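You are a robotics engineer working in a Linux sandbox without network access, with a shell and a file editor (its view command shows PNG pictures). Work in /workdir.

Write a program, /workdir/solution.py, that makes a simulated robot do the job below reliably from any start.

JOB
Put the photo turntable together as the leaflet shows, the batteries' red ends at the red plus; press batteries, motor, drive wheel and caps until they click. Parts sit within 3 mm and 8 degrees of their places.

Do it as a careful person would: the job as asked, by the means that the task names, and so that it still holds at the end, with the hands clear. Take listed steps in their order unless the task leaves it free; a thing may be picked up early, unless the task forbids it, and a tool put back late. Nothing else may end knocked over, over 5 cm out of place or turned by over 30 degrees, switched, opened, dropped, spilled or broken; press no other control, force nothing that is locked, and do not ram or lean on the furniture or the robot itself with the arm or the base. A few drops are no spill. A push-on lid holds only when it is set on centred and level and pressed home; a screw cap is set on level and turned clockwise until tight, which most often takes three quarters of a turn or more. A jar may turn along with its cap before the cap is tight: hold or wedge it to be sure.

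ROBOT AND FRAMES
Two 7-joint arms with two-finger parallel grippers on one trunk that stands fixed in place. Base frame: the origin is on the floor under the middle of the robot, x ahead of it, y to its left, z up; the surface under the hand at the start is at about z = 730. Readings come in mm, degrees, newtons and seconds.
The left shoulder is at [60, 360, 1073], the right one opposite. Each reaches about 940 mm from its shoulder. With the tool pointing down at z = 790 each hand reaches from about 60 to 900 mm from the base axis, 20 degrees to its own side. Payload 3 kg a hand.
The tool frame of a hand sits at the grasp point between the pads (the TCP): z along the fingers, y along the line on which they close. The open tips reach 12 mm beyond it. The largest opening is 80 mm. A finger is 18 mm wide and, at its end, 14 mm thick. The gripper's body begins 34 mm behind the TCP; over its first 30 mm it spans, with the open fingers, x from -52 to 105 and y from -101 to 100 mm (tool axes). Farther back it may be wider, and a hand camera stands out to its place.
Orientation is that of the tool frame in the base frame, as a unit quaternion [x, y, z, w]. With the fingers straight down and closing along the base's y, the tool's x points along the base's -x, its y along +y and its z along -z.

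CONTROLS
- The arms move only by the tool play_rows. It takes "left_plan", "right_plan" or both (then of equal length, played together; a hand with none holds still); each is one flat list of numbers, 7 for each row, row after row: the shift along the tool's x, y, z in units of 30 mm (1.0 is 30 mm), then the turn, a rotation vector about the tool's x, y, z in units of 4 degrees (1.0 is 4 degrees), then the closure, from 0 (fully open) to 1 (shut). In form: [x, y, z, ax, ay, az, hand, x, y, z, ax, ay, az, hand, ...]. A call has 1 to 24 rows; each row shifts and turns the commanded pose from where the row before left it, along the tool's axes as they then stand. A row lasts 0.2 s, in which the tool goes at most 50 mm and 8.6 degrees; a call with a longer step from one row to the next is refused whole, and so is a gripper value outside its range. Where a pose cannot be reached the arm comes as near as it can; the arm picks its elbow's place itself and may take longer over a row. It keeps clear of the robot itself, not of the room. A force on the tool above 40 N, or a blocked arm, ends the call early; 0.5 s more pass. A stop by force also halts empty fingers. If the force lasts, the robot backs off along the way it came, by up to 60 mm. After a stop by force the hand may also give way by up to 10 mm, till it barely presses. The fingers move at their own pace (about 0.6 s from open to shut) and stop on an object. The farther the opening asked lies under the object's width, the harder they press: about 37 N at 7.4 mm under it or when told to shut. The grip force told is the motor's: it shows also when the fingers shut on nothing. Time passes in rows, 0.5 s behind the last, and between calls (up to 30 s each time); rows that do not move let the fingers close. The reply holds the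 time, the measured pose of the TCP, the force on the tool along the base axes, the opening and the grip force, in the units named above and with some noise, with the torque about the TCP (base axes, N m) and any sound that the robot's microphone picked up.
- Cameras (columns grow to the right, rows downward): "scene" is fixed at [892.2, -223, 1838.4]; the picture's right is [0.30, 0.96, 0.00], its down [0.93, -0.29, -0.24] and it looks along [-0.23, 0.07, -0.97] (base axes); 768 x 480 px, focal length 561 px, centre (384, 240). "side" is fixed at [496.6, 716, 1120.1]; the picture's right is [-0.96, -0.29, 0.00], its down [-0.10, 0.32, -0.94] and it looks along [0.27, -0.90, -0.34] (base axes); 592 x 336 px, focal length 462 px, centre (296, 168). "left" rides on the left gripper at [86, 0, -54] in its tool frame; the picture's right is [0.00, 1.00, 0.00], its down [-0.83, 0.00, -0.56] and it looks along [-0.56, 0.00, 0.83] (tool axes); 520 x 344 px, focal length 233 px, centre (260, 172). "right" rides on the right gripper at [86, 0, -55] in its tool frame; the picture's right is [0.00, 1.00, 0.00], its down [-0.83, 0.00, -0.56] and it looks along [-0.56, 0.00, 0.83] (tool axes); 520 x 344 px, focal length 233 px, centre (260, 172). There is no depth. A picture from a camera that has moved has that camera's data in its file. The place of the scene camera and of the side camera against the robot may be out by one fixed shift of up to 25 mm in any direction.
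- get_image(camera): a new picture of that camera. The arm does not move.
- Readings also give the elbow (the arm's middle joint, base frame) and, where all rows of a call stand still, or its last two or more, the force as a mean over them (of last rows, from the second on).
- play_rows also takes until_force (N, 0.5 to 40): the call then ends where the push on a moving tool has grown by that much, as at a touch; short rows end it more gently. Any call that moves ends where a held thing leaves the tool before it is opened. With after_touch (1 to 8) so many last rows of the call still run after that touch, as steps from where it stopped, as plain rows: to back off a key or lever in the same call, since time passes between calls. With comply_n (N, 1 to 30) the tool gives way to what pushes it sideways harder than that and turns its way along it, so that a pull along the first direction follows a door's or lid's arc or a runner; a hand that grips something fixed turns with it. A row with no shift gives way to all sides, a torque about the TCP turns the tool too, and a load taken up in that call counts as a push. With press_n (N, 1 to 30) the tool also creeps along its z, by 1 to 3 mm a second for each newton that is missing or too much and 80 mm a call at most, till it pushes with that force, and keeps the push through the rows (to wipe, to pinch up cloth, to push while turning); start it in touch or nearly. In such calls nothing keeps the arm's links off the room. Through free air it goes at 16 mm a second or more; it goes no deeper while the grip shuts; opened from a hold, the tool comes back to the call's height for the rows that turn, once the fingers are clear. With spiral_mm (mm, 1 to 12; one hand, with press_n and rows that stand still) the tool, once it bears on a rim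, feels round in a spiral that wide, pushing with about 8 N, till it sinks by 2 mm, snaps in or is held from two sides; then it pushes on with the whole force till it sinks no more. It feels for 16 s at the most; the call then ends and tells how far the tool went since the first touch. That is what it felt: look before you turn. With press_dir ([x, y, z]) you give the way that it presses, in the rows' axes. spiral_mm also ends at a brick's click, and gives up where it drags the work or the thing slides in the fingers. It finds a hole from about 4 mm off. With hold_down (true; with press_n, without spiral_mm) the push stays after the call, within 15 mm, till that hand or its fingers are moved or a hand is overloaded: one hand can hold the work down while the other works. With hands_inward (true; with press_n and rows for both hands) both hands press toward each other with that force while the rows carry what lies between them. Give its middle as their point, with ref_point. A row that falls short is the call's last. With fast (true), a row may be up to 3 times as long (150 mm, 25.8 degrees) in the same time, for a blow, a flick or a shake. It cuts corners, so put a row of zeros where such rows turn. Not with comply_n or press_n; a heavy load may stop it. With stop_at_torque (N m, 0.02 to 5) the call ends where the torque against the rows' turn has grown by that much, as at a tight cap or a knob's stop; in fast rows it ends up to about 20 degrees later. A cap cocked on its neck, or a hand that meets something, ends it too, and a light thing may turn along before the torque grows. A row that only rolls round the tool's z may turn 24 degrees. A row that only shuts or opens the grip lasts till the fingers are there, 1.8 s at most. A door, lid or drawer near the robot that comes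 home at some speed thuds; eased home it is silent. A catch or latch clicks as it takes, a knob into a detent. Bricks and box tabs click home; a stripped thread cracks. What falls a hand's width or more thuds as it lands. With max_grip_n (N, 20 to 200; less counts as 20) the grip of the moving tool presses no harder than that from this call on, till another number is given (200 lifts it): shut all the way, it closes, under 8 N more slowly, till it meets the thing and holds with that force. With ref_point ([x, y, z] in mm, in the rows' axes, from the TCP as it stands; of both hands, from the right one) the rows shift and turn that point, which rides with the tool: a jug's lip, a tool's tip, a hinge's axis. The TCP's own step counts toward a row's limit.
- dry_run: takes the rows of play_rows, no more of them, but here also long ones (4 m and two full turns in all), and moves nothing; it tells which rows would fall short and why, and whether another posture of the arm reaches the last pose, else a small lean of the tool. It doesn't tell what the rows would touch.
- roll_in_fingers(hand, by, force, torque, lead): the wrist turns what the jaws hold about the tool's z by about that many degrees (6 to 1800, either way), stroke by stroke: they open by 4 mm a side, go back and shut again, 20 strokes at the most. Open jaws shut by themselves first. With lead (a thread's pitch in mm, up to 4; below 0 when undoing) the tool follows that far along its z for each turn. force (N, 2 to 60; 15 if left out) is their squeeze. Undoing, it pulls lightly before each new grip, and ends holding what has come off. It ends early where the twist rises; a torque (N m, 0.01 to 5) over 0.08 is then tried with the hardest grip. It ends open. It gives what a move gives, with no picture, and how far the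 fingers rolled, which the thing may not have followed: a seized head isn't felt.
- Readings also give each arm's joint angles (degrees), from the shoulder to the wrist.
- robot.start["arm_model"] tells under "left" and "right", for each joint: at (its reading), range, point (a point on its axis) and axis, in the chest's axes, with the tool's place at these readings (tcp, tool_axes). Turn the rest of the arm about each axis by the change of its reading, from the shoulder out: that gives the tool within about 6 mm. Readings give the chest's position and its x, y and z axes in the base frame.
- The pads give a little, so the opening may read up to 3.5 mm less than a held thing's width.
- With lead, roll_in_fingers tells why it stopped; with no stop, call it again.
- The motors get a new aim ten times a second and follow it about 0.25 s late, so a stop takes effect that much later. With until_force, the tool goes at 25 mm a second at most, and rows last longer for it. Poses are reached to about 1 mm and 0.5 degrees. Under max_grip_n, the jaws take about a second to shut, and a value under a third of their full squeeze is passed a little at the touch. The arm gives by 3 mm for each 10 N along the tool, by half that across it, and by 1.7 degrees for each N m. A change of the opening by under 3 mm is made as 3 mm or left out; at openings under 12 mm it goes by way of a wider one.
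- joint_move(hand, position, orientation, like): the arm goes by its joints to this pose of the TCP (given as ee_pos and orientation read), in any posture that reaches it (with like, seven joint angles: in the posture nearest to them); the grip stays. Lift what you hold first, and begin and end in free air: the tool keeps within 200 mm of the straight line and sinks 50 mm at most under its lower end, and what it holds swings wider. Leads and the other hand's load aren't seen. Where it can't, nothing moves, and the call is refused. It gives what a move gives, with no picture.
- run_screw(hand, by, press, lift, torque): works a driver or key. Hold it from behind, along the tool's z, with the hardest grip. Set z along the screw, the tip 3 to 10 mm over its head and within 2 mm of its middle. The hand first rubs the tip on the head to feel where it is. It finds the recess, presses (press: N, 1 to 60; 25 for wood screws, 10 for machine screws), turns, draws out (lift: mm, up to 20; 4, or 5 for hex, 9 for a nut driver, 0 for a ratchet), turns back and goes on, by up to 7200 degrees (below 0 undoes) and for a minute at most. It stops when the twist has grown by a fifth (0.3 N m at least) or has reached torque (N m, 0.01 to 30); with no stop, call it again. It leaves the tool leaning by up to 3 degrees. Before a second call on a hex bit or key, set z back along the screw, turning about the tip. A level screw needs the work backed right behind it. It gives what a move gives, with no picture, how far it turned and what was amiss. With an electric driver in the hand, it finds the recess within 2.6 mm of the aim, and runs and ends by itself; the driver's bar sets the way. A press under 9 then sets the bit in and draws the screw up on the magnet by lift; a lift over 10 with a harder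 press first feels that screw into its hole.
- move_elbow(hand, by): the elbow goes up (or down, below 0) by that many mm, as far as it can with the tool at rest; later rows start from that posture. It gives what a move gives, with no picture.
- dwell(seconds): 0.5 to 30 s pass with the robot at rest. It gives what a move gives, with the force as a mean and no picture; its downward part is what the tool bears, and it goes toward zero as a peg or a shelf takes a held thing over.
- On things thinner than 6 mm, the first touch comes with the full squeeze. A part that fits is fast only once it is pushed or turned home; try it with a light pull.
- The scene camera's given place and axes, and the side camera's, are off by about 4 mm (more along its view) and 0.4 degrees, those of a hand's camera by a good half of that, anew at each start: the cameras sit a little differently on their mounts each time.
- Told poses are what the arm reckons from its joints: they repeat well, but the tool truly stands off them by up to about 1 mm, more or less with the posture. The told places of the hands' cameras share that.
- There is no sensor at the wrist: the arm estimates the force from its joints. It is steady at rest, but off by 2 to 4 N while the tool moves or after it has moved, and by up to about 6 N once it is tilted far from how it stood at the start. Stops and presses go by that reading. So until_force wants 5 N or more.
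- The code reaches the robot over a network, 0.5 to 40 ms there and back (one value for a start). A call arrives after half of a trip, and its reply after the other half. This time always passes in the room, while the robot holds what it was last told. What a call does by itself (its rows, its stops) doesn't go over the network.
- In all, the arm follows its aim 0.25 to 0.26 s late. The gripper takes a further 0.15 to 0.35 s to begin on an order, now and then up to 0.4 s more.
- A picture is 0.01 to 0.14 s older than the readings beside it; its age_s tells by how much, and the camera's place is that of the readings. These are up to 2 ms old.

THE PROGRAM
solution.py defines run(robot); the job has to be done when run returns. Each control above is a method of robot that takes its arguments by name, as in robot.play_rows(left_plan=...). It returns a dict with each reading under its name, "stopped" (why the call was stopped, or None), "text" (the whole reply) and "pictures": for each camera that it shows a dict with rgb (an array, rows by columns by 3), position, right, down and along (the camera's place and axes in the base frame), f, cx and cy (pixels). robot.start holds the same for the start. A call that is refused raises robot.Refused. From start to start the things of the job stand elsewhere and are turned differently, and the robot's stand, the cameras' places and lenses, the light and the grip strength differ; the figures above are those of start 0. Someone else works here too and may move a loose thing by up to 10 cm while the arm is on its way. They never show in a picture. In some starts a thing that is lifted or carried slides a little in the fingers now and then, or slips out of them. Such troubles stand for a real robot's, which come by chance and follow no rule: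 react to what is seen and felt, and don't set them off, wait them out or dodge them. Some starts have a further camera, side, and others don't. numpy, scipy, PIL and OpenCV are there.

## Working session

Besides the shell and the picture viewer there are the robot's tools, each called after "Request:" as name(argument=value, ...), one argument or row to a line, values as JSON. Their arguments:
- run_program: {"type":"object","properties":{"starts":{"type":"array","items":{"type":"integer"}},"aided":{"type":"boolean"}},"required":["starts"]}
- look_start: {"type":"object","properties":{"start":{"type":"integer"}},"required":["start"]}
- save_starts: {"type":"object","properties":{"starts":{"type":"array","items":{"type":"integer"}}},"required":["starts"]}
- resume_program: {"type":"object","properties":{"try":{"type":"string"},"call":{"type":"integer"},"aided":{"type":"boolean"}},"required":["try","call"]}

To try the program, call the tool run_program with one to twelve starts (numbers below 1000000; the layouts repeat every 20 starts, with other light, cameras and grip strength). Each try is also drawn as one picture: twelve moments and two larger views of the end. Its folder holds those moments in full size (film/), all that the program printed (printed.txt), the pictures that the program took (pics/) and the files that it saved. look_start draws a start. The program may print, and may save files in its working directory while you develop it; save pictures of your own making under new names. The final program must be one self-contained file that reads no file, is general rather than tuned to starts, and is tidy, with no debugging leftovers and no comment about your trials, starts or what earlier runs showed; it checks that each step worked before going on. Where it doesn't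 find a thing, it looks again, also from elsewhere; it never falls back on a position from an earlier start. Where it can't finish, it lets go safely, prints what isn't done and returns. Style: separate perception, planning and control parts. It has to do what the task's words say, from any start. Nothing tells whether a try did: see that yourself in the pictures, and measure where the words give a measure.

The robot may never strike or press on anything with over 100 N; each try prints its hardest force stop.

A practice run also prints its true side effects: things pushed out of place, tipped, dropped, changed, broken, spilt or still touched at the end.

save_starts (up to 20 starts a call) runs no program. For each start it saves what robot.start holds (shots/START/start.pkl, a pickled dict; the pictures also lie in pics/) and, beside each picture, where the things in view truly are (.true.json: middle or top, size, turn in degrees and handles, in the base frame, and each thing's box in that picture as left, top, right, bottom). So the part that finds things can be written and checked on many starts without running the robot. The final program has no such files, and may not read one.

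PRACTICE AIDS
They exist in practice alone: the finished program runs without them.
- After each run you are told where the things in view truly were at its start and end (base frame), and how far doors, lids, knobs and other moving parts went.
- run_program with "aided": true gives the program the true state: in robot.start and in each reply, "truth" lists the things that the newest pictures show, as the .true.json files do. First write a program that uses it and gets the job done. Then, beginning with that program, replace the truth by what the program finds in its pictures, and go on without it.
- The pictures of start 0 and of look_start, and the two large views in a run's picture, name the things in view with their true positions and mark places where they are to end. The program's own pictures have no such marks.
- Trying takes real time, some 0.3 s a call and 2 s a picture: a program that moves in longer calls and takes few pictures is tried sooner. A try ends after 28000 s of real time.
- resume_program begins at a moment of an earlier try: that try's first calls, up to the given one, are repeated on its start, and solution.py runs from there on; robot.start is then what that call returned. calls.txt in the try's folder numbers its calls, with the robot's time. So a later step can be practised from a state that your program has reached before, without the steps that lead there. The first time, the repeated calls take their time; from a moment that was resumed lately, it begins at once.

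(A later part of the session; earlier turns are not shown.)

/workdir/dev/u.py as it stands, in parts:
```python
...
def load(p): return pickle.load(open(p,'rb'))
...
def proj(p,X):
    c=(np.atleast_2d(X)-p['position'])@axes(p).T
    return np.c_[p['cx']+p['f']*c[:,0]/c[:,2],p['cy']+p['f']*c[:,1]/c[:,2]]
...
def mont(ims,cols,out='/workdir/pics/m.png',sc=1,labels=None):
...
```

View /workdir/pics/m.png

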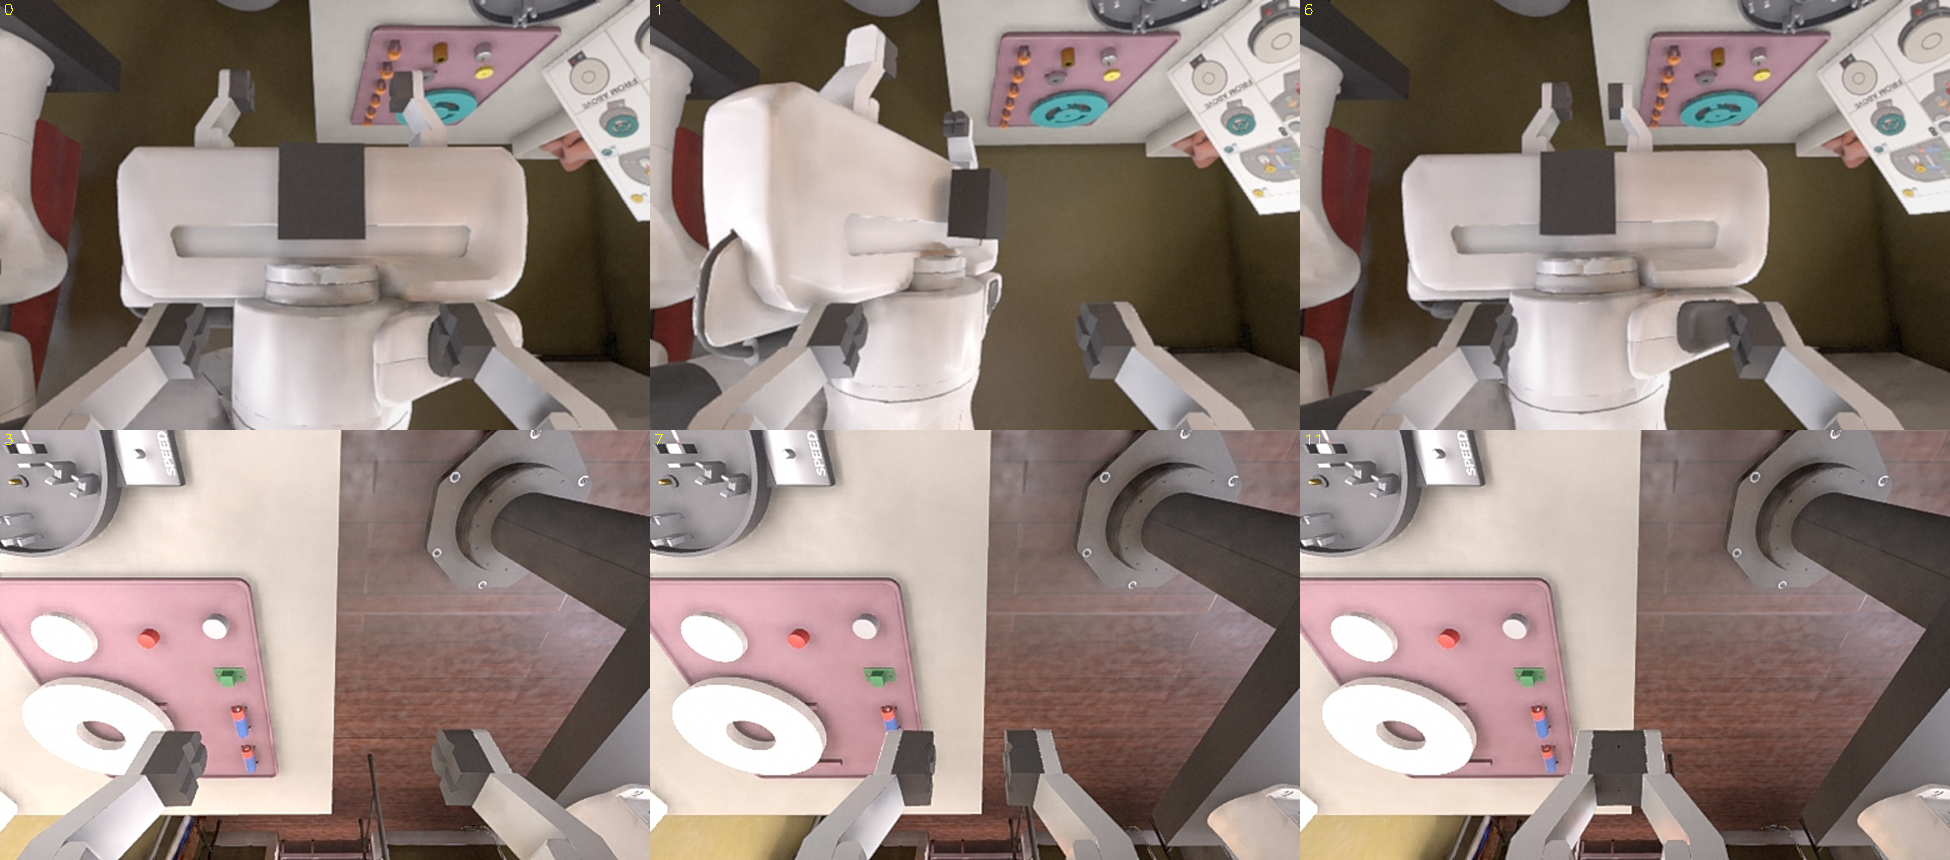

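```bash
mkdir -p /workdir/src && cd /workdir
cat > src/00_head.py <<'E'
"""Assembles the photo turntable in the leaflet's order.

The right hand builds; the left hand brings over what lies beyond its reach.
Lengths are in mm, angles in degrees, and poses are 4x4 matrices in the base frame.
"""
import math
from dataclasses import dataclass, field

import cv2
import numpy as np
from scipy.spatial.transform import Rotation


class Trouble(Exception):
    """A step did not work out."""


# ----------------------------------------------------------------------------
# Geometry
# ----------------------------------------------------------------------------

UP = np.array([0.0, 0.0, 1.0])


def shift(x=0.0, y=0.0, z=0.0):
    pose = np.eye(4)
    pose[:3, 3] = x, y, z
    return pose


def turn(x=0.0, y=0.0, z=0.0):
    """The rotation with this rotation vector."""
    pose = np.eye(4)
    pose[:3, :3] = cv2.Rodrigues(np.radians([x, y, z]))[0]
    return pose


def inverse(pose):
    result = np.eye(4)
    result[:3, :3] = pose[:3, :3].T
    result[:3, 3] = -pose[:3, :3].T @ pose[:3, 3]
    return result


def apply(pose, points):
    return np.asarray(points, float) @ pose[:3, :3].T + pose[:3, 3]


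def placed(pose, position):
    """The same orientation at another position."""
    result = pose.copy()
    result[:3, 3] = position
    return result


def turned(pose, rotation):
    """The pose turned about its own origin by a rotation given in base axes."""
    return placed(rotation @ pose, pose[:3, 3])


def rotation_vector(pose):
    return Rotation.from_matrix(pose[:3, :3]).as_rotvec(degrees=True)


def swing(source, target):
    """The shortest rotation that takes one unit vector to another."""
    axis = np.cross(source, target)
    sine = np.linalg.norm(axis)
    if sine < 1e-9:
        return np.eye(4) if source @ target > 0 else turn(x=180)
    return turn(*axis / sine * math.degrees(math.atan2(sine, source @ target)))


def angle_between(first, second):
    return math.degrees(math.atan2(np.linalg.norm(np.cross(first, second)), first @ second))


def bearing(vector):
    return math.degrees(math.atan2(vector[1], vector[0]))


def wrap(angle):
    return (angle + 180.0) % 360.0 - 180.0


def gap(first, second):
    """The level distance between two poses."""
    return float(np.linalg.norm(first[:2, 3] - second[:2, 3]))


FINGERS_DOWN = turn(y=180)


def hand_axes(heading, lean=0.0):
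    """The tool pointing down, its camera facing `heading`, the tips swung that way by `lean`."""
    return turn(z=heading) @ turn(y=-lean) @ FINGERS_DOWN


def heading_and_tilt(tool):
    """Splits a tool's orientation into its heading and the rotation vector of its tilt."""
    tilt = swing(-UP, tool[:3, 2])
    return bearing(-(inverse(tilt) @ tool)[:3, 0]), rotation_vector(tilt)


E
cat > src/40_control.py <<'E'
# ----------------------------------------------------------------------------
# Control
# ----------------------------------------------------------------------------

class Dropped(Trouble):
    """The held part has left the fingers."""


class Arm:
    """One arm with its gripper and hand camera."""

    def __init__(self, robot, side):
        self.robot, self.side = robot, side
        self.reply = robot.start
        self.aim = self.pose
        self.closure = 1.0 - self.opening / FULL_OPENING
        self.reach = Reach(robot.start, side)
        self.mount = inverse(self.pose) @ camera_pose(robot.start["pictures"][side])
        self.camera_error = np.eye(4)
        self.load = None

    @property
    def pose(self):
        pose = shift(*self.reply[self.side + "_ee_pos"])
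        pose[:3, :3] = Rotation.from_quat(self.reply[self.side + "_orientation"]).as_matrix()
        return pose

    @property
    def opening(self):
        return self.reply[self.side + "_gripper_width"]

    @property
    def force(self):
        return np.array(self.reply[self.side + "_force"], float)

    def look(self):
        """A picture from the hand's camera, taken at rest."""
        picture = self.robot.get_image(camera=self.side)["pictures"][self.side]
        tool = camera_pose(picture) @ inverse(self.mount)
        return View(picture, self.camera_error, tool, self.opening)

    def set_opening(self, opening):
        self.closure = 1.0 - min(opening, FULL_OPENING) / FULL_OPENING
        self.play([self.aim])

    def move(self, *waypoints, stride=35.0, rest=0, free=True, **options):
        """Goes through the waypoints in straight lines; False if the robot stopped early."""
        poses = []
        for target in waypoints:
            poses += self.line(poses[-1] if poses else self.aim, target, stride)
        poses += poses[-1:] * rest
        for first in range(0, len(poses), MOST_ROWS):
            if not self.play(poses[first:first + MOST_ROWS], **options):
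                return False
        if free:
            self.follow_reading(0.3)
        return True

    def line(self, start, end, stride):
        """Poses from start to end; the wrist turns the way that its range allows."""
        (heading0, tilt0), (heading1, tilt1) = self.reach.unwound(start), self.reach.unwound(end)
        length = np.linalg.norm(end[:3, 3] - start[:3, 3])
        angle = abs(heading1 - heading0) + np.linalg.norm(tilt1 - tilt0)
        count = max(1, math.ceil(length / stride), math.ceil(angle / 8.0))
        return [placed(turn(*tilt0 + (tilt1 - tilt0) * t) @ hand_axes(heading0 + (heading1 - heading0) * t),
                       start[:3, 3] + (end[:3, 3] - start[:3, 3]) * t)
                for t in np.arange(1, count + 1) / count]

    def play(self, poses, **options):
        rows, previous = [], self.aim
        for pose in poses:
            step = inverse(previous) @ pose
            rows += [*step[:3, 3] / 30.0, *rotation_vector(step) / 4.0, self.closure]
            previous = pose
        self.reply = self.robot.play_rows(**{self.side + "_plan": [float(v) for v in rows]}, **options)
        stopped = self.reply["stopped"] is not None
        self.aim = self.pose if stopped else previous
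        return not stopped

    def follow_reading(self, share):
        """Rows start from the commanded pose, which is not told; in free air the readings scatter round it."""
        error = inverse(self.aim) @ self.pose
        if np.linalg.norm(error[:3, 3]) > 4.0:
            share = 1.0
        self.aim = self.aim @ shift(*share * error[:3, 3]) @ turn(*share * rotation_vector(error))


E
cat > /tmp/reach.py <<'E'
FULL_OPENING=80.0
MOST_ROWS=24
class Reach:
    """Which tool poses an arm can take."""

    def __init__(self, start, side):
        model = start["arm_model"][side]
        points, axes = np.array(model["point"]), np.array(model["axis"])
        self.shoulder = points[1] + start["chest position"]
        self.length = np.linalg.norm(points[3] - points[1]) + np.linalg.norm(points[4] - points[3])
        self.wrist_back = (model["tcp"] - points[4]) @ np.array(model["tool_axes"])[2]
        self.wrist_aside = np.linalg.norm(np.cross(points[6] - points[4], axes[6]))
        tool = np.eye(4)
        tool[:3, :3] = np.array(model["tool_axes"]).T
        low, high = model["range"][6]
        self.middle_twist = (heading_and_tilt(tool)[0] - bearing(model["tcp"] - points[1])
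                             + np.sign(axes[6][2]) * ((low + high) / 2 - model["at"][6]))
        self.twist_range = (high - low) / 2

    def slack(self, tool):
        """How far the arm is from being stretched out."""
        offset = tool[:3, 3] - self.wrist_back * tool[:3, 2] - self.shoulder
        along = offset @ tool[:3, 2]
        aside = np.linalg.norm(offset - along * tool[:3, 2]) - self.wrist_aside
        return self.length - math.hypot(along, aside)

    def outward(self, pose):
        return bearing(pose[:3, 3] - self.shoulder)

    def twist(self, tool):
        """The last joint's angle from the middle of its range."""
        return wrap(heading_and_tilt(tool)[0] - self.outward(tool) - self.middle_twist)

    def unwound(self, tool):
        """The tool's heading, counted on within the wrist's range, and its tilt."""
        return self.outward(tool) + self.middle_twist + self.twist(tool), heading_and_tilt(tool)[1]

def camera_pose(picture):
    pose = shift(*picture["position"])
    axes = np.column_stack([picture["right"], picture["down"], picture["along"]])
    pose[:3, :3] = Rotation.from_matrix(axes).as_matrix()
    return pose
class View:
    def __init__(s,picture,err,tool,opening): s.picture,s.tool,s.opening=picture,tool,opening
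E
cat > dev/ex4.py <<'E'
import pickle
def run(robot):
    L,R=Arm(robot,'left'),Arm(robot,'right')
    print(R.reach.__dict__,L.reach.middle_twist)
    LOG=[]
    def snap(a,tag):
        r=robot.get_image(camera=a.side)
        LOG.append(dict(tag=tag,hand=a.side,pic=r['pictures'][a.side],pose=a.pose,opening=a.opening,truth=r.get('truth')))
        check(r,tag)
        return r
    known={}
    def check(r,tag):
        for t in r.get('truth') or []:
            k=known.setdefault(t['name'],[])
            if not any(np.linalg.norm(np.array(t['centre'])-c)<4 for c in k):
                if tag!='start' and 'cap' not in t['name']: print('MOVED',tag,R.reply['time'],t['name'],t['centre'],t['yaw'],t['tilt'])
                k.append(np.array(t['centre']))
    check(robot.start,'start')
    T=robot.start['truth']
    def go(a,p,h,l=0,rest=1):
        tg=placed(hand_axes(h,l),p); ok=a.move(tg,rest=rest)
        if not ok or np.linalg.norm(a.pose[:3,3]-p)>2: print('short',p,h,l,a.pose[:3,3],a.reply['stopped'])
    go(L,(670,150,975),0); snap(L,'surveyL')
    go(R,(670,-480,975),0); snap(R,'surveyR')
    go(R,(670,-220,975),0); r=snap(R,'surveyM')
    go(R,(740,-220,880),0); r=snap(R,'near')
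    b=[t for t in r['truth'] if t['name']=='turntable base'][0]['centre']; c=np.array([b[0]+21,b[1],0.])
    for h,l,d,z in ((0,0,0,825),(-90,0,0,825),(0,18,20,850),(90,0,0,825),(180,0,0,825),(180,-25,30,825)):
        go(R,c+(d*math.cos(math.radians(h)),0,z),h,l); snap(R,'cal')
    go(R,(700,-300,850),90)
    for n in ('motor','drive wheel','carrier wheel','thrust bearing','brass bush','roller'):
        t=[t for t in T if t['name']==n][0]['centre']; t=np.array([min(t[0],815),t[1]+40,790.])
        go(R,t,90); snap(R,n)
    go(R,(600,-400,950),0)
    for n in ('platter ring','battery','circuit board'):
        t=[t for t in T if t['name']==n][0]['centre']; t=np.array([min(t[0]+40,820),t[1],800.])
        go(L,t,0); snap(L,n)
    go(L,(700,150,950),0); snap(L,'end')
    pickle.dump(LOG,open('log.pkl','wb'))
E
cat src/00_head.py /tmp/reach.py src/40_control.py dev/ex4.py > solution.py; cp /tmp/reach.py dev/reach_tmp.py
```

```text
(no output)
```

Request:
run_program(
  starts=[20,1,2,3,4,26,8,13],
  aided=true,
)

```text
start 20: the program crashed; ended at 0 s after 1 calls; force stops 0; side effects: none; picture: runs/007_start20/film.png
truly, at the start (base frame, mm): turntable base middle [791.0, -207.0, 759.0], turned -91.0 degrees; roller middle [669.0, -355.0, 747.0], turned -90.0 degrees; roller middle [669.0, -407.0, 747.0], turned -90.0 degrees; roller middle [669.0, -459.0, 747.0], turned -90.0 degrees; roller middle [669.0, -511.0, 747.0], turned -90.0 degrees; roller middle [669.0, -563.0, 747.0], turned -90.0 degrees; roller middle [669.0, -615.0, 747.0], turned -90.0 degrees; circuit board middle [691.0, 55.0, 742.0], turned -91.0 degrees; brass bush middle [740.0, -360.0, 746.0], turned -90.0 degrees; thrust bearing middle [740.0, -425.0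, 744.0], turned -90.0 degrees; carrier wheel middle [805.0, -553.0, 745.0], turned -90.0 degrees; platter ring middle [826.0, 163.0, 749.0], turned -91.0 degrees; battery middle [692.0, 210.0, 742.0], turned -91.0 degrees; battery middle [691.0, 130.0, 742.0], turned -91.0 degrees; motor middle [805.0, -360.0, 748.0], turned -90.0 degrees; drive wheel middle [817.0, -431.0, 739.0], turned 5.0 degrees
truly, at the end (base frame, mm): turntable base middle [791.0, -207.0, 759.0], turned -91.0 degrees; roller middle [669.0, -355.0, 747.0], turned -90.0 degrees; roller middle [669.0, -407.0, 747.0], turned -90.0 degrees; roller middle [669.0, -459.0, 747.0], turned -90.0 degrees; roller middle [669.0, -511.0, 747.0], turned -90.0 degrees; roller middle [669.0, -563.0, 747.0], turned -90.0 degrees; roller middle [669.0, -615.0, 747.0], turned -90.0 degrees; circuit board middle [691.0, 55.0, 742.0], turned -91.0 degrees; brass bush middle [740.0, -360.0, 746.0], turned -90.0 degrees; thrust bearing middle [740.0, -425.0, 744.0], turned -90.0 degrees; carrier wheel middle [805.0, -553.0, 745.0], turned -90.0 degrees; platter ring middle [826.0, 163.0, 749.0], turned -91.0 degrees; battery middle [692.0, 210.0, 742.0], turned -91.0 degrees; battery middle [691.0, 130.0, 742.0], turned -91.0 degrees; motor middle [805.0, -360.0, 748.0], turned -90.0 degrees; drive wheel middle [817.0, -431.0, 739.0], turned 5.0 degrees
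{'shoulder': array([  59.9, -359.9, 1073. ]), 'length': np.float64(719.3888385354883), 'wrist_back': np.float64(207.05452), 'wrist_aside': np.float64(87.95095095130462), 'middle_twist': np.float64(44.07402975982136), 'twist_range': 164.0} -46.14059368433614
Traceback (most recent call last):
  File "solution.py", line 258, in run
    go(L,(670,150,975),0); snap(L,'surveyL')
    ~~^^^^^^^^^^^^^^^^^^^
  File "solution.py", line 256, in go
    tg=placed(hand_axes(h,l),p); ok=a.move(tg,rest=rest)
                                    ~~~~~~^^^^^^^^^^^^^^
  File "solution.py", line 201, in move
    if not self.play(poses[first:first + MOST_ROWS], **options):
           ~~~~~~~~~^^^^^^^^^^^^^^^^^^^^^^^^^^^^^^^^^^^^^^^^^^^
  File "solution.py", line 223, in play
    self.reply = self.robot.play_rows(**{self.side + "_plan": [float(v) for v in rows]}, **options)
                 ~~~~~~~~~~~~~~~~~~~~^^^^^^^^^^^^^^^^^^^^^^^^^^^^^^^^^^^^^^^^^^^^^^^^^^^^^^^^^^^^^^
Refused: -0.0012499999999999734 is not a number from 0 to 1

start 1: the program ran to its end; ended at 48 s after 42 calls; force stops 0; side effects: none; picture: runs/007_start1/film.png
truly, at the start (base frame, mm): turntable base middle [795.0, -205.0, 759.0], turned -90.0 degrees; roller middle [667.0, -357.0, 747.0], turned -93.0 degrees; roller middle [665.0, -409.0, 747.0], turned -93.0 degrees; roller middle [662.0, -461.0, 747.0], turned -93.0 degrees; roller middle [659.0, -512.0, 747.0], turned -93.0 degrees; roller middle [656.0, -564.0, 747.0], turned -93.0 degrees; roller middle [653.0, -616.0, 747.0], turned -93.0 degrees; circuit board middle [686.0, 44.0, 742.0], turned -92.0 degrees; brass bush middle [739.0, -366.0, 746.0], turned -93.0 degrees; thrust bearing middle [735.0, -431.0, 744.0],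 turned -93.0 degrees; carrier wheel middle [811.0, -581.0, 745.0], turned 22.0 degrees; platter ring middle [824.0, 149.0, 749.0], turned -92.0 degrees; battery middle [691.0, 199.0, 742.0], turned -92.0 degrees; battery middle [688.0, 119.0, 742.0], turned -92.0 degrees; motor middle [803.0, -369.0, 748.0], turned -93.0 degrees; drive wheel middle [835.0, -428.0, 739.0], turned -57.0 degrees
truly, at the end (base frame, mm): turntable base middle [795.0, -205.0, 759.0], turned -90.0 degrees; roller middle [667.0, -357.0, 747.0], turned -93.0 degrees; roller middle [665.0, -409.0, 747.0], turned -93.0 degrees; roller middle [662.0, -461.0, 747.0], turned -93.0 degrees; roller middle [659.0, -512.0, 747.0], turned -93.0 degrees; roller middle [656.0, -564.0, 747.0], turned -93.0 degrees; roller middle [653.0, -616.0, 747.0], turned -93.0 degrees; circuit board middle [686.0, 44.0, 742.0], turned -92.0 degrees; brass bush middle [739.0, -366.0, 746.0], turned -93.0 degrees; thrust bearing middle [735.0, -431.0, 744.0], turned -93.0 degrees; carrier wheel middle [811.0, -581.0, 745.0], turned 22.0 degrees; platter ring middle [824.0, 149.0, 749.0], turned -92.0 degrees; battery middle [691.0, 199.0, 742.0], turned -92.0 degrees; battery middle [688.0, 119.0, 742.0], turned -92.0 degrees; motor middle [803.0, -369.0, 748.0], turned -93.0 degrees; drive wheel middle [835.0, -428.0, 739.0], turned -57.0 degrees
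{'shoulder': array([  60., -360., 1073.]), 'length': np.float64(719.4983904092792), 'wrist_back': np.float64(206.91701999999998), 'wrist_aside': np.float64(87.92716670059605), 'middle_twist': np.float64(44.584966127087746), 'twist_range': 164.0} -45.63767604027524

start 2: the program crashed; ended at 0 s after 1 calls; force stops 0; side effects: none; picture: runs/007_start2/film.png
truly, at the start (base frame, mm): turntable base middle [785.0, -200.0, 759.0], turned -90.0 degrees; roller middle [669.0, -355.0, 747.0], turned -90.0 degrees; roller middle [669.0, -407.0, 747.0], turned -90.0 degrees; roller middle [669.0, -459.0, 747.0], turned -90.0 degrees; roller middle [669.0, -511.0, 747.0], turned -90.0 degrees; roller middle [669.0, -563.0, 747.0], turned -90.0 degrees; roller middle [669.0, -615.0, 747.0], turned -90.0 degrees; circuit board middle [675.0, 44.0, 742.0], turned -92.0 degrees; brass bush middle [740.0, -360.0, 746.0], turned -90.0 degrees; thrust bearing middle [740.0, -425.0, 744.0], turned -90.0 degrees; carrier wheel middle [828.0, -557.0, 745.0], turned -74.0 degrees; platter ring middle [833.0, 157.0, 749.0], turned 81.0 degrees; battery middle [679.0, 199.0, 742.0], turned -92.0 degrees; battery middle [677.0, 119.0, 742.0], turned -92.0 degrees; motor middle [805.0, -360.0, 748.0], turned -90.0 degrees; drive wheel middle [843.0, -420.0, 739.0], turned 119.0 degrees
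truly, at the end (base frame, mm): turntable base middle [785.0, -200.0, 759.0], turned -90.0 degrees; roller middle [669.0, -355.0, 747.0], turned -90.0 degrees; roller middle [669.0, -407.0, 747.0], turned -90.0 degrees; roller middle [669.0, -459.0, 747.0], turned -90.0 degrees; roller middle [669.0, -511.0, 747.0], turned -90.0 degrees; roller middle [669.0, -563.0, 747.0], turned -90.0 degrees; roller middle [669.0, -615.0, 747.0], turned -90.0 degrees; circuit board middle [675.0, 44.0, 742.0], turned -92.0 degrees; brass bush middle [740.0, -360.0, 746.0], turned -90.0 degrees; thrust bearing middle [740.0, -425.0, 744.0], turned -90.0 degrees; carrier wheel middle [828.0, -557.0, 745.0], turned -74.0 degrees; platter ring middle [833.0, 157.0, 749.0], turned 81.0 degrees; battery middle [679.0, 199.0, 742.0], turned -92.0 degrees; battery middle [677.0, 119.0, 742.0], turned -92.0 degrees; motor middle [805.0, -360.0, 748.0], turned -90.0 degrees; drive wheel middle [843.0, -420.0, 739.0], turned 119.0 degrees
{'shoulder': array([  59.9, -360.1, 1073.1]), 'length': np.float64(719.363058098121), 'wrist_back': np.float64(206.99033), 'wrist_aside': np.float64(88.0046124366922), 'middle_twist': np.float64(43.681779052299575), 'twist_range': 164.0} -46.618343792653896
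Traceback (most recent call last):
  File "solution.py", line 258, in run
    go(L,(670,150,975),0); snap(L,'surveyL')
    ~~^^^^^^^^^^^^^^^^^^^
  File "solution.py", line 256, in go
    tg=placed(hand_axes(h,l),p); ok=a.move(tg,rest=rest)
                                    ~~~~~~^^^^^^^^^^^^^^
  File "solution.py", line 201, in move
    if not self.play(poses[first:first + MOST_ROWS], **options):
           ~~~~~~~~~^^^^^^^^^^^^^^^^^^^^^^^^^^^^^^^^^^^^^^^^^^^
  File "solution.py", line 223, in play
    self.reply = self.robot.play_rows(**{self.side + "_plan": [float(v) for v in rows]}, **options)
                 ~~~~~~~~~~~~~~~~~~~~^^^^^^^^^^^^^^^^^^^^^^^^^^^^^^^^^^^^^^^^^^^^^^^^^^^^^^^^^^^^^^
Refused: -0.0012499999999999734 is not a number from 0 to 1

start 3: the program ran to its end; ended at 50 s after 42 calls; force stops 0; side effects: none; picture: runs/007_start3/film.png
truly, at the start (base frame, mm): turntable base middle [785.0, -200.0, 759.0], turned -90.0 degrees; roller middle [672.0, -351.0, 747.0], turned -91.0 degrees; roller middle [672.0, -403.0, 747.0], turned -91.0 degrees; roller middle [671.0, -455.0, 747.0], turned -91.0 degrees; roller middle [670.0, -507.0, 747.0], turned -91.0 degrees; roller middle [669.0, -559.0, 747.0], turned -91.0 degrees; roller middle [668.0, -611.0, 747.0], turned -91.0 degrees; circuit board middle [675.0, 57.0, 742.0], turned -92.0 degrees; brass bush middle [744.0, -357.0, 746.0], turned -91.0 degrees; thrust bearing middle [743.0, -422.0, 744.0], turned -91.0 degrees; carrier wheel middle [838.0, -588.0, 745.0], turned -133.0 degrees; platter ring middle [811.0, 162.0, 749.0], turned -92.0 degrees; battery middle [679.0, 212.0, 742.0], turned -92.0 degrees; battery middle [676.0, 132.0, 742.0], turned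 -92.0 degrees; motor middle [809.0, -358.0, 748.0], turned -91.0 degrees; drive wheel middle [808.0, -423.0, 739.0], turned -91.0 degrees
truly, at the end (base frame, mm): turntable base middle [785.0, -200.0, 759.0], turned -90.0 degrees; roller middle [672.0, -351.0, 747.0], turned -91.0 degrees; roller middle [672.0, -403.0, 747.0], turned -91.0 degrees; roller middle [671.0, -455.0, 747.0], turned -91.0 degrees; roller middle [670.0, -507.0, 747.0], turned -91.0 degrees; roller middle [669.0, -559.0, 747.0], turned -91.0 degrees; roller middle [668.0, -611.0, 747.0], turned -91.0 degrees; circuit board middle [675.0, 57.0, 742.0], turned -92.0 degrees; brass bush middle [744.0, -357.0, 746.0], turned -91.0 degrees; thrust bearing middle [743.0, -422.0, 744.0], turned -91.0 degrees; carrier wheel middle [838.0, -588.0, 745.0], turned -133.0 degrees; platter ring middle [811.0, 162.0, 749.0], turned -92.0 degrees; battery middle [679.0, 212.0, 742.0], turned -92.0 degrees; battery middle [676.0, 132.0, 742.0], turned -92.0 degrees; motor middle [858.0, -404.0, 748.0], turned -90.0 degrees; drive wheel middle [808.0, -423.0, 739.0], turned -91.0 degrees
{'shoulder': array([  60. , -360. , 1072.9]), 'length': np.float64(719.3499016706471), 'wrist_back': np.float64(206.98781), 'wrist_aside': np.float64(87.93485597294459), 'middle_twist': np.float64(44.726508916682775), 'twist_range': 164.0} -44.61285069773766
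MOVED motor 30.8 motor [858.0, -404.0, 748.0] -90.0 0

start 4: the program ran to its end; ended at 47 s after 42 calls; force stops 0; side effects: none; picture: runs/007_start4/film.png
truly, at the start (base frame, mm): turntable base middle [785.0, -200.0, 759.0], turned -90.0 degrees; roller middle [663.0, -351.0, 747.0], turned -95.0 degrees; roller middle [658.0, -403.0, 747.0], turned -95.0 degrees; roller middle [654.0, -454.0, 747.0], turned -95.0 degrees; roller middle [650.0, -506.0, 747.0], turned -95.0 degrees; roller middle [646.0, -558.0, 747.0], turned -95.0 degrees; roller middle [642.0, -610.0, 747.0], turned -95.0 degrees; circuit board middle [671.0, 50.0, 742.0], turned -94.0 degrees; brass bush middle [734.0, -362.0, 746.0], turned -95.0 degrees; thrust bearing middle [728.0, -426.0, 744.0], turned -95.0 degrees; carrier wheel middle [802.0, -579.0, 745.0], turned 118.0 degrees; platter ring middle [849.0, 159.0, 749.0], turned 34.0 degrees; battery middle [680.0, 205.0, 742.0], turned -94.0 degrees; battery middle [675.0, 125.0, 742.0], turned -94.0 degrees; motor middle [798.0, -367.0, 748.0], turned -95.0 degrees; drive wheel middle [793.0, -432.0, 739.0], turned -95.0 degrees
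truly, at the end (base frame, mm): turntable base middle [785.0, -200.0, 759.0], turned -90.0 degrees; roller middle [663.0, -351.0, 747.0], turned -95.0 degrees; roller middle [658.0, -403.0, 747.0], turned -95.0 degrees; roller middle [654.0, -454.0, 747.0], turned -95.0 degrees; roller middle [650.0, -506.0, 747.0], turned -95.0 degrees; roller middle [646.0, -558.0, 747.0], turned -95.0 degrees; roller middle [642.0, -610.0, 747.0], turned -95.0 degrees; circuit board middle [671.0, 50.0, 742.0], turned -94.0 degrees; brass bush middle [734.0, -362.0, 746.0], turned -95.0 degrees; thrust bearing middle [728.0, -426.0, 744.0], turned -95.0 degrees; carrier wheel middle [802.0, -579.0, 745.0], turned 118.0 degrees; platter ring middle [849.0, 159.0, 749.0], turned 34.0 degrees; battery middle [680.0, 205.0, 742.0], turned -94.0 degrees; battery middle [675.0, 125.0, 742.0], turned -94.0 degrees; motor middle [798.0, -367.0, 748.0], turned -95.0 degrees; drive wheel middle [793.0, -432.0, 739.0], turned -95.0 degrees
{'shoulder': array([  60.1, -360. , 1072.9]), 'length': np.float64(719.3846131940347), 'wrist_back': np.float64(207.05081), 'wrist_aside': np.float64(88.06486560872726), 'middle_twist': np.float64(45.01050638866787), 'twist_range': 164.0} -45.13948965237077

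start 26: the program ran to its end; ended at 47 s after 42 calls; force stops 0; side effects: none; picture: runs/007_start26/film.png
truly, at the start (base frame, mm): turntable base middle [785.0, -200.0, 759.0], turned -90.0 degrees; roller middle [669.0, -355.0, 747.0], turned -90.0 degrees; roller middle [669.0, -407.0, 747.0], turned -90.0 degrees; roller middle [669.0, -459.0, 747.0], turned -90.0 degrees; roller middle [669.0, -511.0, 747.0], turned -90.0 degrees; roller middle [669.0, -563.0, 747.0], turned -90.0 degrees; roller middle [669.0, -615.0, 747.0], turned -90.0 degrees; circuit board middle [688.0, 48.0, 742.0], turned -93.0 degrees; brass bush middle [740.0, -360.0, 746.0], turned -90.0 degrees; thrust bearing middle [740.0, -425.0, 744.0], turned -90.0 degrees; carrier wheel middle [805.0, -553.0, 745.0], turned -90.0 degrees; platter ring middle [826.0, 152.0, 749.0], turned -93.0 degrees; battery middle [694.0, 203.0, 742.0], turned -93.0 degrees; battery middle [690.0, 123.0, 742.0], turned -93.0 degrees; motor middle [805.0, -360.0, 748.0], turned -90.0 degrees; drive wheel middle [805.0, -425.0, 739.0], turned -90.0 degrees
truly, at the end (base frame, mm): turntable base middle [785.0, -200.0, 759.0], turned -90.0 degrees; roller middle [669.0, -355.0, 747.0], turned -90.0 degrees; roller middle [669.0, -407.0, 747.0], turned -90.0 degrees; roller middle [669.0, -459.0, 747.0], turned -90.0 degrees; roller middle [669.0, -511.0, 747.0], turned -90.0 degrees; roller middle [669.0, -563.0, 747.0], turned -90.0 degrees; roller middle [669.0, -615.0, 747.0], turned -90.0 degrees; circuit board middle [688.0, 48.0, 742.0], turned -93.0 degrees; brass bush middle [740.0, -360.0, 746.0], turned -90.0 degrees; thrust bearing middle [740.0, -425.0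, 744.0], turned -90.0 degrees; carrier wheel middle [805.0, -553.0, 745.0], turned -90.0 degrees; platter ring middle [826.0, 152.0, 749.0], turned -93.0 degrees; battery middle [694.0, 203.0, 742.0], turned -93.0 degrees; battery middle [690.0, 123.0, 742.0], turned -93.0 degrees; motor middle [805.0, -360.0, 748.0], turned -90.0 degrees; drive wheel middle [805.0, -425.0, 739.0], turned -90.0 degrees
{'shoulder': array([  60. , -359.9, 1073.1]), 'length': np.float64(719.3866152256368), 'wrist_back': np.float64(207.01682000000002), 'wrist_aside': np.float64(88.01596004492423), 'middle_twist': np.float64(45.15196872058308), 'twist_range': 164.0} -44.56562477344553

start 8: the program crashed; ended at 0 s after 1 calls; force stops 0; side effects: none; picture: runs/007_start8/film.png
truly, at the start (base frame, mm): turntable base middle [778.0, -256.0, 759.0], turned -92.0 degrees; roller middle [630.0, -419.0, 747.0], turned -86.0 degrees; roller middle [634.0, -471.0, 747.0], turned -86.0 degrees; roller middle [637.0, -523.0, 747.0], turned -86.0 degrees; roller middle [640.0, -575.0, 747.0], turned -86.0 degrees; roller middle [644.0, -627.0, 747.0], turned -86.0 degrees; roller middle [647.0, -679.0, 747.0], turned -86.0 degrees; circuit board middle [686.0, -12.0, 742.0], turned -87.0 degrees; brass bush middle [702.0, -420.0, 746.0], turned -86.0 degrees; thrust bearing middle [706.0, -485.0, 744.0], turned -86.0 degrees; carrier wheel middle [757.0, -618.0, 745.0], turned -177.0 degrees; platter ring middle [813.0, 105.0, 749.0], turned -87.0 degrees; battery middle [676.0, 143.0, 742.0], turned -87.0 degrees; battery middle [681.0, 63.0, 742.0], turned -87.0 degrees; motor middle [767.0, -416.0, 748.0], turned -86.0 degrees; drive wheel middle [810.0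, -483.0, 739.0], turned 134.0 degrees
truly, at the end (base frame, mm): turntable base middle [778.0, -256.0, 759.0], turned -92.0 degrees; roller middle [630.0, -419.0, 747.0], turned -86.0 degrees; roller middle [634.0, -471.0, 747.0], turned -86.0 degrees; roller middle [637.0, -523.0, 747.0], turned -86.0 degrees; roller middle [640.0, -575.0, 747.0], turned -86.0 degrees; roller middle [644.0, -627.0, 747.0], turned -86.0 degrees; roller middle [647.0, -679.0, 747.0], turned -86.0 degrees; circuit board middle [686.0, -12.0, 742.0], turned -87.0 degrees; brass bush middle [702.0, -420.0, 746.0], turned -86.0 degrees; thrust bearing middle [706.0, -485.0, 744.0], turned -86.0 degrees; carrier wheel middle [757.0, -618.0, 745.0], turned -177.0 degrees; platter ring middle [813.0, 105.0, 749.0], turned -87.0 degrees; battery middle [676.0, 143.0, 742.0], turned -87.0 degrees; battery middle [681.0, 63.0, 742.0], turned -87.0 degrees; motor middle [767.0, -416.0, 748.0], turned -86.0 degrees; drive wheel middle [810.0, -483.0, 739.0], turned 134.0 degrees
{'shoulder': array([  60., -360., 1073.]), 'length': np.float64(719.3213795842037), 'wrist_back': np.float64(207.01982), 'wrist_aside': np.float64(87.984144382517), 'middle_twist': np.float64(44.687562656602765), 'twist_range': 164.0} -45.5677985716097
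Traceback (most recent call last):
  File "solution.py", line 258, in run
    go(L,(670,150,975),0); snap(L,'surveyL')
    ~~^^^^^^^^^^^^^^^^^^^
  File "solution.py", line 256, in go
    tg=placed(hand_axes(h,l),p); ok=a.move(tg,rest=rest)
                                    ~~~~~~^^^^^^^^^^^^^^
  File "solution.py", line 201, in move
    if not self.play(poses[first:first + MOST_ROWS], **options):
           ~~~~~~~~~^^^^^^^^^^^^^^^^^^^^^^^^^^^^^^^^^^^^^^^^^^^
  File "solution.py", line 223, in play
    self.reply = self.robot.play_rows(**{self.side + "_plan": [float(v) for v in rows]}, **options)
                 ~~~~~~~~~~~~~~~~~~~~^^^^^^^^^^^^^^^^^^^^^^^^^^^^^^^^^^^^^^^^^^^^^^^^^^^^^^^^^^^^^^
Refused: -0.0012499999999999734 is not a number from 0 to 1

start 13: the program ran to its end; ended at 45 s after 42 calls; force stops 0; side effects: none; picture: runs/007_start13/film.png
truly, at the start (base frame, mm): turntable base middle [785.0, -200.0, 759.0], turned -90.0 degrees; roller middle [637.0, -371.0, 747.0], turned -86.0 degrees; roller middle [641.0, -423.0, 747.0], turned -86.0 degrees; roller middle [644.0, -475.0, 747.0], turned -86.0 degrees; roller middle [648.0, -526.0, 747.0], turned -86.0 degrees; roller middle [652.0, -578.0, 747.0], turned -86.0 degrees; roller middle [655.0, -630.0, 747.0], turned -86.0 degrees; circuit board middle [698.0, 51.0, 742.0], turned -91.0 degrees; brass bush middle [709.0, -371.0, 746.0], turned -86.0 degrees; thrust bearing middle [713.0, -436.0, 744.0], turned -86.0 degrees; carrier wheel middle [824.0, -571.0, 745.0], turned -90.0 degrees; platter ring middle [833.0, 159.0, 749.0], turned -91.0 degrees; battery middle [699.0, 206.0, 742.0], turned -91.0 degrees; battery middle [698.0, 126.0, 742.0], turned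 -91.0 degrees; motor middle [773.0, -366.0, 748.0], turned -86.0 degrees; drive wheel middle [775.0, -455.0, 739.0], turned -105.0 degrees
truly, at the end (base frame, mm): turntable base middle [785.0, -200.0, 759.0], turned -90.0 degrees; roller middle [637.0, -371.0, 747.0], turned -86.0 degrees; roller middle [641.0, -423.0, 747.0], turned -86.0 degrees; roller middle [644.0, -475.0, 747.0], turned -86.0 degrees; roller middle [648.0, -526.0, 747.0], turned -86.0 degrees; roller middle [652.0, -578.0, 747.0], turned -86.0 degrees; roller middle [655.0, -630.0, 747.0], turned -86.0 degrees; circuit board middle [698.0, 51.0, 742.0], turned -91.0 degrees; brass bush middle [709.0, -371.0, 746.0], turned -86.0 degrees; thrust bearing middle [713.0, -436.0, 744.0], turned -86.0 degrees; carrier wheel middle [824.0, -571.0, 745.0], turned -90.0 degrees; platter ring middle [833.0, 159.0, 749.0], turned -91.0 degrees; battery middle [699.0, 206.0, 742.0], turned -91.0 degrees; battery middle [698.0, 126.0, 742.0], turned -91.0 degrees; motor middle [773.0, -366.0, 748.0], turned -86.0 degrees; drive wheel middle [775.0, -455.0, 739.0], turned -105.0 degrees
{'shoulder': array([  60.1, -359.9, 1073. ]), 'length': np.float64(719.4058633414788), 'wrist_back': np.float64(207.05701000000002), 'wrist_aside': np.float64(87.98148843967232), 'middle_twist': np.float64(44.99746173360208), 'twist_range': 164.0} -46.21331312965749
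```

```bash
cd /workdir; sed -i 's/self.closure = 1.0 - self.opening \/ FULL_OPENING/self.closure = 0.0/' src/40_control.py
cat > /tmp/a.py <<'E'
import sys; sys.path.insert(0,'dev')
from u import *
ims=[]
for s in (1,4,13):
    L=load(f'runs/007_start{s}/log.pkl'); ims+=[L[i]['pic']['rgb'][:260] for i in (0,2,1)]
mont(ims,3)
import glob
rows={}
for s in range(20):
    d=load(f'shots/{s}/start.pkl')
    for c in ('left','right'):
        p=d['pictures'][c]; T=json.load(open(f'shots/{s}/pics/000_{c}.true.json'))['things']
        def at(X):
            u=proj(p,np.array(X,float))[0]
            if 3<u[0]<517 and 3<u[1]<236: return np.median(p['rgb'][int(u[1])-1:int(u[1])+2,int(u[0])-1:int(u[0])+2].reshape(-1,3),0)
        n={t['name']:np.array(t['centre']) for t in T}
        for k,X in (('table',n['turntable base']*[0,1,0]+[625,-80 if c=='right' else 90,730]),('tray',(n['roller']+[35,30,-12]) if c=='right' else n['circuit board']+[35,10,-7])):
            v=at(X)
            if v is not None: rows.setdefault(k,[]).append(v)
for k,v in rows.items():
    v=np.array(v); print(k,len(v),'G',v[:,1].min(),v[:,1].max(),'R/G',(v[:,0]/v[:,1]).min().round(2),(v[:,0]/v[:,1]).max().round(2),'B/G',(v[:,2]/v[:,1]).min().round(2),(v[:,2]/v[:,1]).max().round(2))
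E
python3 /tmp/a.py
```

```text
table 38 G 138.0 253.0 R/G 0.97 1.14 B/G 0.86 0.96
tray 38 G 71.0 169.0 R/G 1.27 1.52 B/G 0.99 1.12
```

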